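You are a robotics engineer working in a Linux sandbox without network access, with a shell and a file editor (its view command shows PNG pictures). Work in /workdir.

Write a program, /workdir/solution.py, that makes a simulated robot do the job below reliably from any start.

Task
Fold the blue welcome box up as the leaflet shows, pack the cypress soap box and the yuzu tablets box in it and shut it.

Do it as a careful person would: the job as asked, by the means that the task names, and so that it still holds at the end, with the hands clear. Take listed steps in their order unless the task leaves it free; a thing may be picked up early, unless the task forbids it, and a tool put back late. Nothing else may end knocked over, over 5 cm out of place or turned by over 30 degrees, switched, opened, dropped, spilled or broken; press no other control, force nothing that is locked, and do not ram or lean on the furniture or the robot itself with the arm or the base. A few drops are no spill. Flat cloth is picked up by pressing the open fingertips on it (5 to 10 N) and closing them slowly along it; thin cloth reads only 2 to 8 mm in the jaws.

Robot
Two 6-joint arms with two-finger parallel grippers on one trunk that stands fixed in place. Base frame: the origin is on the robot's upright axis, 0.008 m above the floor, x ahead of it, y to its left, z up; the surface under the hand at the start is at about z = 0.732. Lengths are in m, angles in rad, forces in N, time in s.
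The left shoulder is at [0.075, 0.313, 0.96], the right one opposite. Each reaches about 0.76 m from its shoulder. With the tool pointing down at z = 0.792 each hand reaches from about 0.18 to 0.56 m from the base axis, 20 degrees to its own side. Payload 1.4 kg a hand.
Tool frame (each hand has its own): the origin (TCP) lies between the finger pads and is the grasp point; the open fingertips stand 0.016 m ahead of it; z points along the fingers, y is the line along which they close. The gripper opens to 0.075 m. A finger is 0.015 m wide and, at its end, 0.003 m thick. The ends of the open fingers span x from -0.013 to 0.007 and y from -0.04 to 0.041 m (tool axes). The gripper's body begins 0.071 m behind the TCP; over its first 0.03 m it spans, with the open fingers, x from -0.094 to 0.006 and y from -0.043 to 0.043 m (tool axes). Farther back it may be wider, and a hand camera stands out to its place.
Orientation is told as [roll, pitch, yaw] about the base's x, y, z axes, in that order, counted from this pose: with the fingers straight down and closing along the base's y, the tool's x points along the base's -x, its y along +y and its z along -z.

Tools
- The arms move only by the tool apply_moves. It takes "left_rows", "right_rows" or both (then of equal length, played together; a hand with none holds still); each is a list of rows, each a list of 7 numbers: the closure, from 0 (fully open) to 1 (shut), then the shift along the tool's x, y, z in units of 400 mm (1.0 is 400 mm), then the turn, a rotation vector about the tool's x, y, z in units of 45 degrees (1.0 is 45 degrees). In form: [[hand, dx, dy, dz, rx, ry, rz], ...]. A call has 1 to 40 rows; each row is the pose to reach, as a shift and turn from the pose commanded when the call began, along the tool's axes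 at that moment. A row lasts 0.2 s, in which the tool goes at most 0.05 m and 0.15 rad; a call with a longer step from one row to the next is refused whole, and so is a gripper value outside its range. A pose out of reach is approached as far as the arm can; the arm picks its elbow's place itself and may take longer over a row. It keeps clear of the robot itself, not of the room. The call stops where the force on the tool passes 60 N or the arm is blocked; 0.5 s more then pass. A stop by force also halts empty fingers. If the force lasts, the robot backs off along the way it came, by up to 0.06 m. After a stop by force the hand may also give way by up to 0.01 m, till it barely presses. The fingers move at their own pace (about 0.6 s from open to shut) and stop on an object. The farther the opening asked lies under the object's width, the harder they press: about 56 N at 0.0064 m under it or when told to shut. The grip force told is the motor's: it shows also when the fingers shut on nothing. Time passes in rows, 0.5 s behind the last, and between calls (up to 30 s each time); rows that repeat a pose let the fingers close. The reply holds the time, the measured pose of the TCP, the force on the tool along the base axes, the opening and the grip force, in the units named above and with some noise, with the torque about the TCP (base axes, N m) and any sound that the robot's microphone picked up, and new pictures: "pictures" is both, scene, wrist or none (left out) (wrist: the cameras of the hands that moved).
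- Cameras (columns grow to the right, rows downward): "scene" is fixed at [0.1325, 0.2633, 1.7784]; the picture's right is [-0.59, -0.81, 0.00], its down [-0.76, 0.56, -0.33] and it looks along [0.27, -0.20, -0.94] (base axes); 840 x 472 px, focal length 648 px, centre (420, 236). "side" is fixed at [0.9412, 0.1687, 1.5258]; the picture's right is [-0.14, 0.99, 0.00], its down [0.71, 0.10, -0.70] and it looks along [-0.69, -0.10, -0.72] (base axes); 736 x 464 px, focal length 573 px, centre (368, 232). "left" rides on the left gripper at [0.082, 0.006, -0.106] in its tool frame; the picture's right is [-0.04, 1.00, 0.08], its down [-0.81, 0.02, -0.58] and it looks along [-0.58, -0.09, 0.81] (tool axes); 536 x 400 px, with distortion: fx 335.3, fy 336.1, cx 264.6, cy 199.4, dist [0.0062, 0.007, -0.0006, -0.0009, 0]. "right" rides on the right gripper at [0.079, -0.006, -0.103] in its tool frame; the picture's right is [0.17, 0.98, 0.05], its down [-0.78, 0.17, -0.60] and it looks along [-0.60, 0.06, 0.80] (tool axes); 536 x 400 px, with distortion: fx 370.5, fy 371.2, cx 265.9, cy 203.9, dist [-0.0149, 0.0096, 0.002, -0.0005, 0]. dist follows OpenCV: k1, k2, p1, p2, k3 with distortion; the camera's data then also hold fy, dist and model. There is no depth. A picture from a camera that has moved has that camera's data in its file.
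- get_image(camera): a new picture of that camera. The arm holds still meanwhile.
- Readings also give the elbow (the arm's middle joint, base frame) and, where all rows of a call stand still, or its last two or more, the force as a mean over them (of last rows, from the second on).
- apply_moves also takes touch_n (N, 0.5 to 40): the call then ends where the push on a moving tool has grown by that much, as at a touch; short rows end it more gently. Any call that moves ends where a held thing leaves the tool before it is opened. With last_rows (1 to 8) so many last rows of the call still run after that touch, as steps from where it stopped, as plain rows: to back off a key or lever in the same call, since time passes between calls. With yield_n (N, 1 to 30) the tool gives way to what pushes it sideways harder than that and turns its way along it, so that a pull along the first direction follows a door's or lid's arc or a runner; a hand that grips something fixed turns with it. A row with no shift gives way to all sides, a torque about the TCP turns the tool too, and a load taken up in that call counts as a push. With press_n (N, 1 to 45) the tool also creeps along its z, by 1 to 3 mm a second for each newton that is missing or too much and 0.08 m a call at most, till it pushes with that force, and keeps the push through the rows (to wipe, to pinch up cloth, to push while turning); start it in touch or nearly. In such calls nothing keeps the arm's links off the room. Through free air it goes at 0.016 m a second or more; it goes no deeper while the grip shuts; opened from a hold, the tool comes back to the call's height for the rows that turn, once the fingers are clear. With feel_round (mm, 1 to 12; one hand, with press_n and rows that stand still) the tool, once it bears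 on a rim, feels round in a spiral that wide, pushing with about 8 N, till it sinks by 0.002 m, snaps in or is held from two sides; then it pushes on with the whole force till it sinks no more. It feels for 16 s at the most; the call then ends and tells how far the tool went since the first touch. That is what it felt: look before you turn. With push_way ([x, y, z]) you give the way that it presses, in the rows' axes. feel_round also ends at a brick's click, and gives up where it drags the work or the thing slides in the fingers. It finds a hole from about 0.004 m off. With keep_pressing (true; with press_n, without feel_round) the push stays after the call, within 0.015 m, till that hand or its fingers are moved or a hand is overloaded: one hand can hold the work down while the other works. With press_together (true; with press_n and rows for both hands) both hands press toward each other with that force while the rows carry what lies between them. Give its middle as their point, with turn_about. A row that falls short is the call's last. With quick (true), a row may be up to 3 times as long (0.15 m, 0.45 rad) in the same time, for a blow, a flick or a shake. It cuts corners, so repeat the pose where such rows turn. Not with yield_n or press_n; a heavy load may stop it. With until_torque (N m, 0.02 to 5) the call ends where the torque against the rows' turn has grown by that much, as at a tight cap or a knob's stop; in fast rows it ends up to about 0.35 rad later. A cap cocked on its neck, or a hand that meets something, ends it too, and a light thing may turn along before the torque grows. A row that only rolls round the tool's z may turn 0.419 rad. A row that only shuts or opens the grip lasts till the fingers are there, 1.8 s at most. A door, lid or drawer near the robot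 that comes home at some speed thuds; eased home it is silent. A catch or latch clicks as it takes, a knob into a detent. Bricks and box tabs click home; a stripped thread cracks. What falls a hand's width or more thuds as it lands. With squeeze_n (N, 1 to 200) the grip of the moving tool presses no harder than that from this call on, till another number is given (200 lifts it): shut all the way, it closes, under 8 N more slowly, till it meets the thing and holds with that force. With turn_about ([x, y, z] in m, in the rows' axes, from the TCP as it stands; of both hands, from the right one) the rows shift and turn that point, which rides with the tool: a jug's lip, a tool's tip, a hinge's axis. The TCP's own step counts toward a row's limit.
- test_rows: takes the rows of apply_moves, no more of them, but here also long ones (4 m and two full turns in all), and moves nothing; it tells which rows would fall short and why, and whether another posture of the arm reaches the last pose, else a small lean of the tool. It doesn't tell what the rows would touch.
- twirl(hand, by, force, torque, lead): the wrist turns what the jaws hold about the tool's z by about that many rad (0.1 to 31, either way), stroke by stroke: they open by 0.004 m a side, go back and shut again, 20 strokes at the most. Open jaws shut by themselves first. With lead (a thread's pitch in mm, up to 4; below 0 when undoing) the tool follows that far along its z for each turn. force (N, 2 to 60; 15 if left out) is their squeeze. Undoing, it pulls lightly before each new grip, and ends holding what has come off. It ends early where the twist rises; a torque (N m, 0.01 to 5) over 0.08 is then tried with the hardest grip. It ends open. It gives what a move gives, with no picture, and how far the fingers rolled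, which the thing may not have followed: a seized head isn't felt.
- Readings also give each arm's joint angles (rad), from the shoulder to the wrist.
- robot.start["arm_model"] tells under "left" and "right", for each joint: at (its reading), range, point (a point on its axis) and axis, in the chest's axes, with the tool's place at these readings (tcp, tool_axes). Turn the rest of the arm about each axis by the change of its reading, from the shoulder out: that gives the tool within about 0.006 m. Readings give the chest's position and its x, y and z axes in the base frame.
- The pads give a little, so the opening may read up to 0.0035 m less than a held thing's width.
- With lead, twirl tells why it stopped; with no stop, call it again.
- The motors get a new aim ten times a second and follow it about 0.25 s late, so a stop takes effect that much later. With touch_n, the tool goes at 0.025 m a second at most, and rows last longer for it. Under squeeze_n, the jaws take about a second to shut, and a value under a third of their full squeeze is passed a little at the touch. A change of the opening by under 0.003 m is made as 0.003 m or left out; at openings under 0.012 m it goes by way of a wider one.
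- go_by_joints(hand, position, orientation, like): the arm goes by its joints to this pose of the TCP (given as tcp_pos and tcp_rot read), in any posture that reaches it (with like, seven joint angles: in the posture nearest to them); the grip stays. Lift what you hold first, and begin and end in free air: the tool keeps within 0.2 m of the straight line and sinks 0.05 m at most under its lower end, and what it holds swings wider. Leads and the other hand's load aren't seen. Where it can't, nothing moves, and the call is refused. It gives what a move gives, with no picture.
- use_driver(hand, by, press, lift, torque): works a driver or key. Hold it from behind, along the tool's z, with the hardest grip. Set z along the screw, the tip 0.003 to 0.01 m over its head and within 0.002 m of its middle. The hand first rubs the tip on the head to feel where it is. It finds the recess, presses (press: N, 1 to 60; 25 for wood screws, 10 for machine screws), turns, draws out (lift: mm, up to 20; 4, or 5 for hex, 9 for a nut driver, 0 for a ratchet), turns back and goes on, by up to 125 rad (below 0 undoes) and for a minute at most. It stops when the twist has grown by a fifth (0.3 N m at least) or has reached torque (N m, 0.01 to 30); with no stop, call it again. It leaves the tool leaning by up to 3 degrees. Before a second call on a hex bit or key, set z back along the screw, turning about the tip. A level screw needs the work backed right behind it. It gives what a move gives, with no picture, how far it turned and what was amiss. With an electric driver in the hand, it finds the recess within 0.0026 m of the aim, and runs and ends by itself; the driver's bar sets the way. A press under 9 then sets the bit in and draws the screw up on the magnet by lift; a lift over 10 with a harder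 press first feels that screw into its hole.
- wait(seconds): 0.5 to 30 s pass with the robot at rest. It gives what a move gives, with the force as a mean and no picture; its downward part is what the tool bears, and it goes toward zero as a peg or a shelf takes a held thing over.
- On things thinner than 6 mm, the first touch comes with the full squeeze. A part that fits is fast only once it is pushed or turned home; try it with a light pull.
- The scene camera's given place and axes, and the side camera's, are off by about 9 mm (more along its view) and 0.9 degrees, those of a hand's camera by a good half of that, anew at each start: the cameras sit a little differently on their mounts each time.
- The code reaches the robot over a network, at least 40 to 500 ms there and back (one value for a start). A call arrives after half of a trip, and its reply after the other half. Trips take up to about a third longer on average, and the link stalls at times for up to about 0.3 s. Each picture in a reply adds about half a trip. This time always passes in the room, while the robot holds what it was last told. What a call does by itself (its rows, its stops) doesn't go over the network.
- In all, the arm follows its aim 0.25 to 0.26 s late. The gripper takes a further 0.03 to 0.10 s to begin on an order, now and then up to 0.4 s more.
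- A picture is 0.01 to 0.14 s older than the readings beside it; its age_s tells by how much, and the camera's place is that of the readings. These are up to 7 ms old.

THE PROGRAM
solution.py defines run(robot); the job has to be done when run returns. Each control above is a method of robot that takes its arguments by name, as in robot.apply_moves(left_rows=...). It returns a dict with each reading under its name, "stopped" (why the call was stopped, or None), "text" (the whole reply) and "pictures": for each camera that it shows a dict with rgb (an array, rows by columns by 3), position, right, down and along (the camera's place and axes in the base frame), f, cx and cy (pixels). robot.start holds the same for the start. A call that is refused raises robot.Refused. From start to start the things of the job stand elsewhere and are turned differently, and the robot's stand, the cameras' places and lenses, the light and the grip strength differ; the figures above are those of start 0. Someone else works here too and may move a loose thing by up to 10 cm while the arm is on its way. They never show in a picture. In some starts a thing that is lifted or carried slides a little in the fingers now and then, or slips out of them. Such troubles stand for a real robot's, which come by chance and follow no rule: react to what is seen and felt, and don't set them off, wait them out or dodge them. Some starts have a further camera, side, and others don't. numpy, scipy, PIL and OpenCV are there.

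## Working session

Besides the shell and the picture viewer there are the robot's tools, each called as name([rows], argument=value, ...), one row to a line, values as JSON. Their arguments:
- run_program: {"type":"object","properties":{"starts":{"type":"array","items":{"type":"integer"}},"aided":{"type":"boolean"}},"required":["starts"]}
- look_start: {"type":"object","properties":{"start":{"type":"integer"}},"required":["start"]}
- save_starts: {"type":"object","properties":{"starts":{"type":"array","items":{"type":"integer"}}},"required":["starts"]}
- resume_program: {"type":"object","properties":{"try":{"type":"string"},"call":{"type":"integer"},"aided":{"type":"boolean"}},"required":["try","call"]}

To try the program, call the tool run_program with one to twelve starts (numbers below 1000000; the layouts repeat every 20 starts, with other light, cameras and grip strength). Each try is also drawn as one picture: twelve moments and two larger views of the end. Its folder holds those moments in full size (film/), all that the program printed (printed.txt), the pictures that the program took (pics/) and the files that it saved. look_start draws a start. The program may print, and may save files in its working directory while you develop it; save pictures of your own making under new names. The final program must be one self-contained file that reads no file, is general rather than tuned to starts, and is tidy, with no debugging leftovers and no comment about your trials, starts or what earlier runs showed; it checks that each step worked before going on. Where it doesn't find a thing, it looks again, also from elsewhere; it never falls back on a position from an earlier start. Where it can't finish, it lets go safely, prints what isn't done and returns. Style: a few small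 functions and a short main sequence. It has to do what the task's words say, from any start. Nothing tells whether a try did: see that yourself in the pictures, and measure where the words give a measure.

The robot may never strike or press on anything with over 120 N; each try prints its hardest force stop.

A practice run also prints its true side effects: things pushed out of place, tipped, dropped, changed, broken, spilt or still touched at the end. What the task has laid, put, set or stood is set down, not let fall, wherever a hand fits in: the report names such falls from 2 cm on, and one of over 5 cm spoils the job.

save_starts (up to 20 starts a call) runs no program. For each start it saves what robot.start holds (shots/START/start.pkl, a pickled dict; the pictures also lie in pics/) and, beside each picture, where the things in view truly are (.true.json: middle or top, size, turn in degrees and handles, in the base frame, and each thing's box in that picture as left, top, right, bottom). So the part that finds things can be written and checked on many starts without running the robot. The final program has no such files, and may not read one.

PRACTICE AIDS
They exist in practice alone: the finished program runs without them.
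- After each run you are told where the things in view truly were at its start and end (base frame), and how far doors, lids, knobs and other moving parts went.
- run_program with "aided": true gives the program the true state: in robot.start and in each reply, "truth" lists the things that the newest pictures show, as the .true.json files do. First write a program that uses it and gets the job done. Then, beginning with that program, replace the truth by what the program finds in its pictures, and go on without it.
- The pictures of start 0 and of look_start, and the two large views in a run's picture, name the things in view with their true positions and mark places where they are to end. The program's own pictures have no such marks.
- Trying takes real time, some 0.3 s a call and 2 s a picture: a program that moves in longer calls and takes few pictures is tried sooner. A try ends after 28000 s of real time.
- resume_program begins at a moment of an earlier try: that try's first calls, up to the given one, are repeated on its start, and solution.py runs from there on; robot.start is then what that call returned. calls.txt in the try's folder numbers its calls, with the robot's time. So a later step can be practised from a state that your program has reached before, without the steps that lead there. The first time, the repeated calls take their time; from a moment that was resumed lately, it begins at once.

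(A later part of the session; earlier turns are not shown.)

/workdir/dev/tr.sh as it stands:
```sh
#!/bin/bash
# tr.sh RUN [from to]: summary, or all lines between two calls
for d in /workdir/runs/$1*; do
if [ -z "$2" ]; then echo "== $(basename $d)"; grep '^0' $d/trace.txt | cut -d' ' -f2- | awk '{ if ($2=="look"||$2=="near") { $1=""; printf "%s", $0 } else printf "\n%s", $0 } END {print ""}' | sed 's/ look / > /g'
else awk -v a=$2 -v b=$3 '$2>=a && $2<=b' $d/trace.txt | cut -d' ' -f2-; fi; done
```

run_program(starts=[413,414,424,425,426,427,428,429], aided=true)

```text
start 413: the program ran to its end; ended at 770 s after 417 calls; force stops 0; side effects: none; picture: runs/130_start413/film.png
truly, at the start (base frame, m): blue welcome box middle [0.252, -0.098, 0.747], turned -104.0 degrees; cypress soap box middle [0.363, -0.357, 0.754], turned 154.0 degrees; blue welcome box inside top [0.256, -0.099, 0.748], turned -104.0 degrees; yuzu tablets box middle [0.539, 0.209, 0.754], turned -139.0 degrees; blue welcome box right back ear middle [0.302, -0.226, 0.747], turned to 0.0 degrees (shut 90.0, open 0.0); blue welcome box right lid wing middle [0.382, -0.236, 0.747], turned to 0.0 degrees (shut 90.0, open 0.0); blue welcome box right outer wall middle [0.223, -0.217, 0.747], turned to -0.0 degrees (shut 90.0, open 0.0); blue welcome box right wall top middle [0.215, -0.248, 0.747], turned to -0.0 degrees (shut 90.0, open 0.0); blue welcome box right inner wall middle [0.207, -0.279, 0.747], turned to -0.0 degrees (shut 90.0, open 0.0); blue welcome box back wall middle [0.33, -0.117, 0.747], turned to -0.0 degrees (shut 90.0, open 0.0); blue welcome box lid middle [0.407, -0.136, 0.747], turned to -0.0 degrees (shut 90.0, open 0.0); blue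 welcome box right front ear middle [0.148, -0.188, 0.747], turned to -0.0 degrees (shut 90.0, open 0.0); blue welcome box tuck flap middle [0.48, -0.154, 0.747], turned to -0.0 degrees (shut 90.0, open 0.0); blue welcome box front wall middle [0.174, -0.079, 0.747], turned to 0.0 degrees (shut 90.0, open 0.0); blue welcome box left lid wing middle [0.432, -0.036, 0.747], turned to 0.0 degrees (shut 90.0, open 0.0); blue welcome box left back ear middle [0.356, -0.008, 0.747], turned to 0.0 degrees (shut 90.0, open 0.0)
truly, at the end (base frame, m): blue welcome box middle [0.392, -0.05, 0.747], turned -91.0 degrees; cypress soap box middle [0.363, -0.357, 0.754], turned 154.0 degrees; blue welcome box inside top [0.396, -0.05, 0.748], turned -91.0 degrees; yuzu tablets box middle [0.554, 0.231, 0.754], turned -180.0 degrees; blue welcome box right front ear middle [0.311, -0.161, 0.751], turned to 1.2 degrees (shut 90.0, open 0.0); blue welcome box right inner wall middle [0.388, -0.236, 0.747], turned to 0.2 degrees (shut 90.0, open 0.0); blue welcome box right wall top middle [0.389, -0.205, 0.747], turned to -0.2 degrees (shut 90.0, open 0.0); blue welcome box right outer wall middle [0.39, -0.172, 0.747], turned to 0.0 degrees (shut 90.0, open 0.0); blue welcome box left inner wall middle [0.396, 0.136, 0.747], turned to 0.0 degrees (shut 90.0, open 0.0); blue welcome box left front ear middle [0.315, 0.064, 0.751], turned to 0.6 degrees (shut 90.0, open 0.0); blue welcome box left wall top middle [0.395, 0.105, 0.747], turned to 0.1 degrees (shut 90.0, open 0.0); blue welcome box right back ear middle [0.463, -0.164, 0.764], turned to -0.0 degrees (shut 90.0, open 0.0); blue welcome box front wall middle [0.312, -0.048, 0.751], turned to 8.7 degrees (shut 90.0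, open 0.0); blue welcome box left outer wall middle [0.394, 0.073, 0.747], turned to 0.4 degrees (shut 90.0, open 0.0); blue welcome box right lid wing middle [0.526, -0.156, 0.814], turned to -0.4 degrees (shut 90.0, open 0.0); blue welcome box left back ear middle [0.467, 0.061, 0.764], turned to 0.7 degrees (shut 90.0, open 0.0)
truly, parts that move: blue welcome box right back ear turns from 90 (shut) to 0 (open) degrees: 0 at the start, 0 to 0 on the way, -0 at the end; blue welcome box right lid wing turns from 90 (shut) to 0 (open) degrees: 0 at the start, -0.4 to 0 on the way, -0.4 at the end; blue welcome box right outer wall turns from 90 (shut) to 0 (open) degrees: -0 at the start, -0 to 0.2 on the way, 0 at the end; blue welcome box right wall top turns from 90 (shut) to 0 (open) degrees: -0 at the start, -0.4 to -0 on the way, -0.2 at the end; blue welcome box right inner wall turns from 90 (shut) to 0 (open) degrees: -0 at the start, -0.1 to 0.5 on the way, 0.2 at the end; blue welcome box back wall turns from 90 (shut) to 0 (open) degrees: -0 at the start, -0 to 85 on the way, 38.6 at the end; blue welcome box lid turns from 90 (shut) to 0 (open) degrees: -0 at the start, -1.4 to 8.8 on the way, -0.4 at the end; blue welcome box right front ear turns from 90 (shut) to 0 (open) degrees: -0 at the start, -0 to 1.4 on the way, 1.2 at the end
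FAILED the front flap stays at only 8 degrees 850 s

start 414: the simulator could not run this start; take another

start 424: the simulator could not run this start; take another

start 425: the program ran to its end; ended at 274 s after 150 calls; force stops 0; side effects: none; picture: runs/130_start425/film.png
truly, at the start (base frame, m): blue welcome box middle [0.271, 0.055, 0.739], turned -107.0 degrees; cypress soap box middle [0.454, -0.253, 0.746], turned -10.0 degrees; blue welcome box inside top [0.275, 0.054, 0.74], turned -107.0 degrees; yuzu tablets box middle [0.531, 0.333, 0.745], turned -165.0 degrees; blue welcome box right back ear middle [0.314, -0.075, 0.739], turned to 0.0 degrees (shut 90.0, open 0.0); blue welcome box right lid wing middle [0.394, -0.09, 0.739], turned to 0.0 degrees (shut 90.0, open 0.0); blue welcome box right outer wall middle [0.236, -0.062, 0.739], turned to -0.0 degrees (shut 90.0, open 0.0); blue welcome box right wall top middle [0.226, -0.093, 0.739], turned to -0.0 degrees (shut 90.0, open 0.0); blue welcome box back wall middle [0.349, 0.032, 0.739], turned to -0.0 degrees (shut 90.0, open 0.0); blue welcome box right inner wall middle [0.217, -0.123, 0.739], turned to -0.0 degrees (shut 90.0, open 0.0); blue welcome box lid middle [0.424, 0.009, 0.739], turned to -0.0 degrees (shut 90.0, open 0.0); blue welcome box right front ear middle [0.163, -0.029, 0.739], turned to -0.0 degrees (shut 90.0, open 0.0); blue welcome box tuck flap middle [0.496, -0.013, 0.739], turned to -0.0 degrees (shut 90.0, open 0.0); blue welcome box front wall middle [0.195, 0.079, 0.739], turned to 0.0 degrees (shut 90.0, open 0.0); blue welcome box left back ear middle [0.38, 0.14, 0.739], turned to 0.0 degrees (shut 90.0,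 open 0.0); blue welcome box left lid wing middle [0.454, 0.107, 0.739], turned to 0.0 degrees (shut 90.0, open 0.0)
truly, at the end (base frame, m): blue welcome box middle [0.31, 0.012, 0.775], turned -92.0 degrees; cypress soap box middle [0.45, -0.266, 0.746], turned 1.0 degrees; blue welcome box inside top [0.314, 0.012, 0.773], turned -92.0 degrees; yuzu tablets box middle [0.531, 0.333, 0.745], turned -165.0 degrees; blue welcome box left front ear middle [0.257, 0.127, 0.83], turned to 0.2 degrees (shut 90.0, open 0.0); blue welcome box left inner wall middle [0.317, 0.199, 0.776], turned to 0.1 degrees (shut 90.0, open 0.0); blue welcome box right inner wall middle [0.304, -0.174, 0.775], turned to 0.5 degrees (shut 90.0, open 0.0); blue welcome box right front ear middle [0.25, -0.098, 0.83], turned to 0.9 degrees (shut 90.0, open 0.0); blue welcome box left wall top middle [0.316, 0.167, 0.775], turned to 0.1 degrees (shut 90.0, open 0.0); blue welcome box right wall top middle [0.305, -0.142, 0.775], turned to -0.5 degrees (shut 90.0, open 0.0); blue welcome box left outer wall middle [0.314, 0.135, 0.775], turned to 0.5 degrees (shut 90.0, open 0.0); blue welcome box right outer wall middle [0.306, -0.11, 0.775], turned to 0.2 degrees (shut 90.0, open 0.0); blue welcome box front wall middle [0.253, 0.014, 0.831], turned to 0.1 degrees (shut 90.0, open 0.0); blue welcome box left back ear middle [0.378, 0.123, 0.739], turned to 1.0 degrees (shut 90.0, open 0.0); blue welcome box right back ear middle [0.371, -0.102, 0.739], turned to 0.0 degrees (shut 90.0, open 0.0); blue welcome box right lid wing middle [0.452, -0.095, 0.739], turned to 0.0 degrees (shut 90.0, open 0.0)
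truly, parts that move: blue welcome box right back ear turns from 90 (shut) to 0 (open) degrees: 0 at the start, 0 to 0 on the way, 0 at the end; blue welcome box right lid wing turns from 90 (shut) to 0 (open) degrees: 0 at the start, 0 to 0.3 on the way, 0 at the end; blue welcome box right outer wall turns from 90 (shut) to 0 (open) degrees: -0 at the start, -0.1 to 0.3 on the way, 0.2 at the end; blue welcome box right wall top turns from 90 (shut) to 0 (open) degrees: -0 at the start, -0.5 to -0 on the way, -0.5 at the end; blue welcome box back wall turns from 90 (shut) to 0 (open) degrees: -0 at the start, -0 to 49.9 on the way, 43.7 at the end; blue welcome box right inner wall turns from 90 (shut) to 0 (open) degrees: -0 at the start, -0 to 0.6 on the way, 0.5 at the end; blue welcome box lid turns from 90 (shut) to 0 (open) degrees: -0 at the start, -0.3 to 8.4 on the way, 0.5 at the end; blue welcome box right front ear turns from 90 (shut) to 0 (open) degrees: -0 at the start, -0 to 0.9 on the way, 0.9 at the end
FAILED the box is not to be seen 368 s

start 426: the program ran to its end; ended at 274 s after 156 calls; force stops 0; side effects: none; picture: runs/130_start426/film.png
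truly, at the start (base frame, m): blue welcome box middle [0.29, 0.174, 0.74], turned -82.0 degrees; cypress soap box middle [0.439, -0.124, 0.747], turned -144.0 degrees; blue welcome box inside top [0.294, 0.175, 0.742], turned -82.0 degrees; yuzu tablets box middle [0.399, 0.504, 0.747], turned 149.0 degrees; blue welcome box left wall top middle [0.269, 0.328, 0.74], turned to -0.0 degrees (shut 90.0, open 0.0); blue welcome box left inner wall middle [0.265, 0.359, 0.74], turned to -0.0 degrees (shut 90.0, open 0.0); blue welcome box left outer wall middle [0.273, 0.296, 0.74], turned to -0.0 degrees (shut 90.0, open 0.0); blue welcome box left back ear middle [0.353, 0.297, 0.74], turned to 0.0 degrees (shut 90.0, open 0.0); blue welcome box left front ear middle [0.196, 0.275, 0.74], turned to -0.0 degrees (shut 90.0, open 0.0); blue welcome box left lid wing middle [0.434, 0.298, 0.74], turned to 0.0 degrees (shut 90.0, open 0.0); blue welcome box back wall middle [0.37, 0.185, 0.74], turned to -0.0 degrees (shut 90.0, open 0.0); blue welcome box front wall middle [0.211, 0.163, 0.74], turned to 0.0 degrees (shut 90.0, open 0.0); blue welcome box lid middle [0.448, 0.196, 0.74], turned to -0.0 degrees (shut 90.0, open 0.0); blue welcome box tuck flap middle [0.523, 0.206, 0.74], turned to -0.0 degrees (shut 90.0, open 0.0); welcome box leaflet middle [0.64, 0.289, 0.871], turned -67.0 degrees; blue welcome box right back ear middle [0.384, 0.074, 0.74], turned to 0.0 degrees (shut 90.0, open 0.0)
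truly, at the end (base frame, m): blue welcome box middle [0.376, 0.018, 0.776], turned -78.0 degrees; cypress soap box middle [0.55, -0.207, 0.747], turned -177.0 degrees; blue welcome box inside top [0.38, 0.019, 0.774], turned -78.0 degrees; yuzu tablets box middle [0.399, 0.504, 0.747], turned 149.0 degrees; blue welcome box left front ear middle [0.297, 0.116, 0.83], turned to 0.4 degrees (shut 90.0, open 0.0); blue welcome box left inner wall middle [0.338, 0.201, 0.776], turned to -0.0 degrees (shut 90.0, open 0.0); blue welcome box right front ear middle [0.344, -0.103, 0.83], turned to 0.8 degrees (shut 90.0, open 0.0); blue welcome box left wall top middle [0.344, 0.17, 0.776], turned to 0.1 degrees (shut 90.0, open 0.0); blue welcome box left outer wall middle [0.351, 0.138, 0.776], turned to 0.1 degrees (shut 90.0, open 0.0); blue welcome box right inner wall middle [0.416, -0.164, 0.777], turned to 0.5 degrees (shut 90.0, open 0.0); blue welcome box right wall top middle [0.409, -0.133, 0.777], turned to -0.6 degrees (shut 90.0, open 0.0); blue welcome box right outer wall middle [0.402, -0.101, 0.776], turned to 1.1 degrees (shut 90.0, open 0.0); blue welcome box front wall middle [0.319, 0.006, 0.831], turned to 0.0 degrees (shut 90.0, open 0.0); blue welcome box left back ear middle [0.417, 0.142, 0.741], turned to 0.4 degrees (shut 90.0, open 0.0); blue welcome box right back ear middle [0.464, -0.078, 0.741], turned to 0.3 degrees (shut 90.0, open 0.0); blue welcome box left lid wing middle [0.498, 0.15, 0.741], turned to 1.3 degrees (shut 90.0, open 0.0)
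truly, parts that move: blue welcome box left wall top turns from 90 (shut) to 0 (open) degrees: -0 at the start, -0.1 to 0.1 on the way, 0.1 at the end; blue welcome box left inner wall turns from 90 (shut) to 0 (open) degrees: -0 at the start, -0.1 to -0 on the way, -0 at the end; blue welcome box left outer wall turns from 90 (shut) to 0 (open) degrees: -0 at the start, -0.1 to 0.5 on the way, 0.1 at the end; blue welcome box left back ear turns from 90 (shut) to 0 (open) degrees: 0 at the start, 0 to 5.9 on the way, 0.4 at the end; blue welcome box left front ear turns from 90 (shut) to 0 (open) degrees: -0 at the start, -0 to 0.4 on the way, 0.4 at the end; blue welcome box left lid wing turns from 90 (shut) to 0 (open) degrees: 0 at the start, -0.1 to 7.1 on the way, 1.3 at the end; blue welcome box back wall turns from 90 (shut) to 0 (open) degrees: -0 at the start, -0.1 to 48.3 on the way, 42.6 at the end; blue welcome box front wall turns from 90 (shut) to 0 (open) degrees: 0 at the start, 0 to 0 on the way, 0 at the end
FAILED the box is not to be seen 379 s

start 427: the simulator could not run this start; take another

start 428: the program ran to its end; ended at 251 s after 134 calls; force stops 0; side effects: none; picture: runs/130_start428/film.png
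truly, at the start (base frame, m): blue welcome box middle [0.337, 0.084, 0.74], turned -122.0 degrees; cypress soap box middle [0.466, -0.296, 0.747], turned -92.0 degrees; blue welcome box inside top [0.34, 0.082, 0.742], turned -122.0 degrees; yuzu tablets box middle [0.549, 0.358, 0.747], turned -83.0 degrees; blue welcome box right back ear middle [0.345, -0.053, 0.74], turned to 0.0 degrees (shut 90.0, open 0.0); blue welcome box right wall top middle [0.255, -0.048, 0.74], turned to -0.0 degrees (shut 90.0, open 0.0); blue welcome box right inner wall middle [0.238, -0.074, 0.74], turned to -0.0 degrees (shut 90.0, open 0.0); blue welcome box right outer wall middle [0.272, -0.02, 0.74], turned to -0.0 degrees (shut 90.0, open 0.0); blue welcome box right lid wing middle [0.418, -0.088, 0.74], turned to 0.0 degrees (shut 90.0, open 0.0); blue welcome box front wall middle [0.269, 0.126, 0.74], turned to 0.0 degrees (shut 90.0, open 0.0); blue welcome box left front ear middle [0.329, 0.221, 0.74], turned to -0.0 degrees (shut 90.0, open 0.0); blue welcome box left outer wall middle [0.402, 0.188, 0.74], turned to -0.0 degrees (shut 90.0, open 0.0); blue welcome box right front ear middle [0.21, 0.03, 0.74], turned to -0.0 degrees (shut 90.0, open 0.0); blue welcome box back wall middle [0.405, 0.041, 0.74], turned to -0.0 degrees (shut 90.0, open 0.0); blue welcome box left wall top middle [0.419, 0.215, 0.74], turned to -0.0 degrees (shut 90.0, open 0.0); blue welcome box lid middle [0.472, -0.001, 0.74], turned to -0.0 degrees (shut 90.0, open 0.0)
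truly, at the end (base frame, m): blue welcome box middle [0.275, 0.029, 0.74], turned -102.0 degrees; cypress soap box middle [0.466, -0.296, 0.747], turned -92.0 degrees; blue welcome box inside top [0.279, 0.028, 0.742], turned -102.0 degrees; yuzu tablets box middle [0.549, 0.358, 0.747], turned -83.0 degrees; blue welcome box left inner wall middle [0.315, 0.211, 0.74], turned to 0.0 degrees (shut 90.0, open 0.0); blue welcome box left wall top middle [0.308, 0.18, 0.74], turned to 0.3 degrees (shut 90.0, open 0.0); blue welcome box right inner wall middle [0.234, -0.153, 0.74], turned to -0.0 degrees (shut 90.0, open 0.0); blue welcome box left outer wall middle [0.301, 0.148, 0.74], turned to 0.0 degrees (shut 90.0, open 0.0); blue welcome box left front ear middle [0.222, 0.156, 0.74], turned to 1.0 degrees (shut 90.0, open 0.0); blue welcome box right wall top middle [0.241, -0.122, 0.74], turned to -0.0 degrees (shut 90.0, open 0.0); blue welcome box right back ear middle [0.326, -0.098, 0.749], turned to 0.0 degrees (shut 90.0, open 0.0); blue welcome box left back ear middle [0.374, 0.122, 0.75], turned to 1.4 degrees (shut 90.0, open 0.0); blue welcome box right outer wall middle [0.248, -0.091, 0.74], turned to 0.0 degrees (shut 90.0, open 0.0); blue welcome box right lid wing middle [0.403, -0.105, 0.775], turned to 0.0 degrees (shut 90.0, open 0.0); blue welcome box left lid wing middle [0.447, 0.096, 0.775], turned to 0.5 degrees (shut 90.0, open 0.0); blue welcome box right front ear middle [0.173, -0.064, 0.74], turned to 0.0 degrees (shut 90.0, open 0.0)
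truly, parts that move: blue welcome box right back ear turns from 90 (shut) to 0 (open) degrees: 0 at the start, 0 to 0 on the way, 0 at the end; blue welcome box right wall top turns from 90 (shut) to 0 (open) degrees: -0 at the start, -0 to -0 on the way, -0 at the end; blue welcome box right inner wall turns from 90 (shut) to 0 (open) degrees: -0 at the start, -0 to -0 on the way, -0 at the end; blue welcome box right outer wall turns from 90 (shut) to 0 (open) degrees: -0 at the start, -0 to -0 on the way, 0 at the end; blue welcome box right lid wing turns from 90 (shut) to 0 (open) degrees: 0 at the start, 0 to 0 on the way, 0 at the end; blue welcome box front wall turns from 90 (shut) to 0 (open) degrees: 0 at the start, 0 to 0 on the way, -0 at the end; blue welcome box left front ear turns from 90 (shut) to 0 (open) degrees: -0 at the start, -0 to 1 on the way, 1 at the end; blue welcome box left outer wall turns from 90 (shut) to 0 (open) degrees: -0 at the start, -0 to 0.1 on the way, 0 at the end
FAILED the box does not slide into place 333 s

start 429: the simulator could not run this start; take another
```

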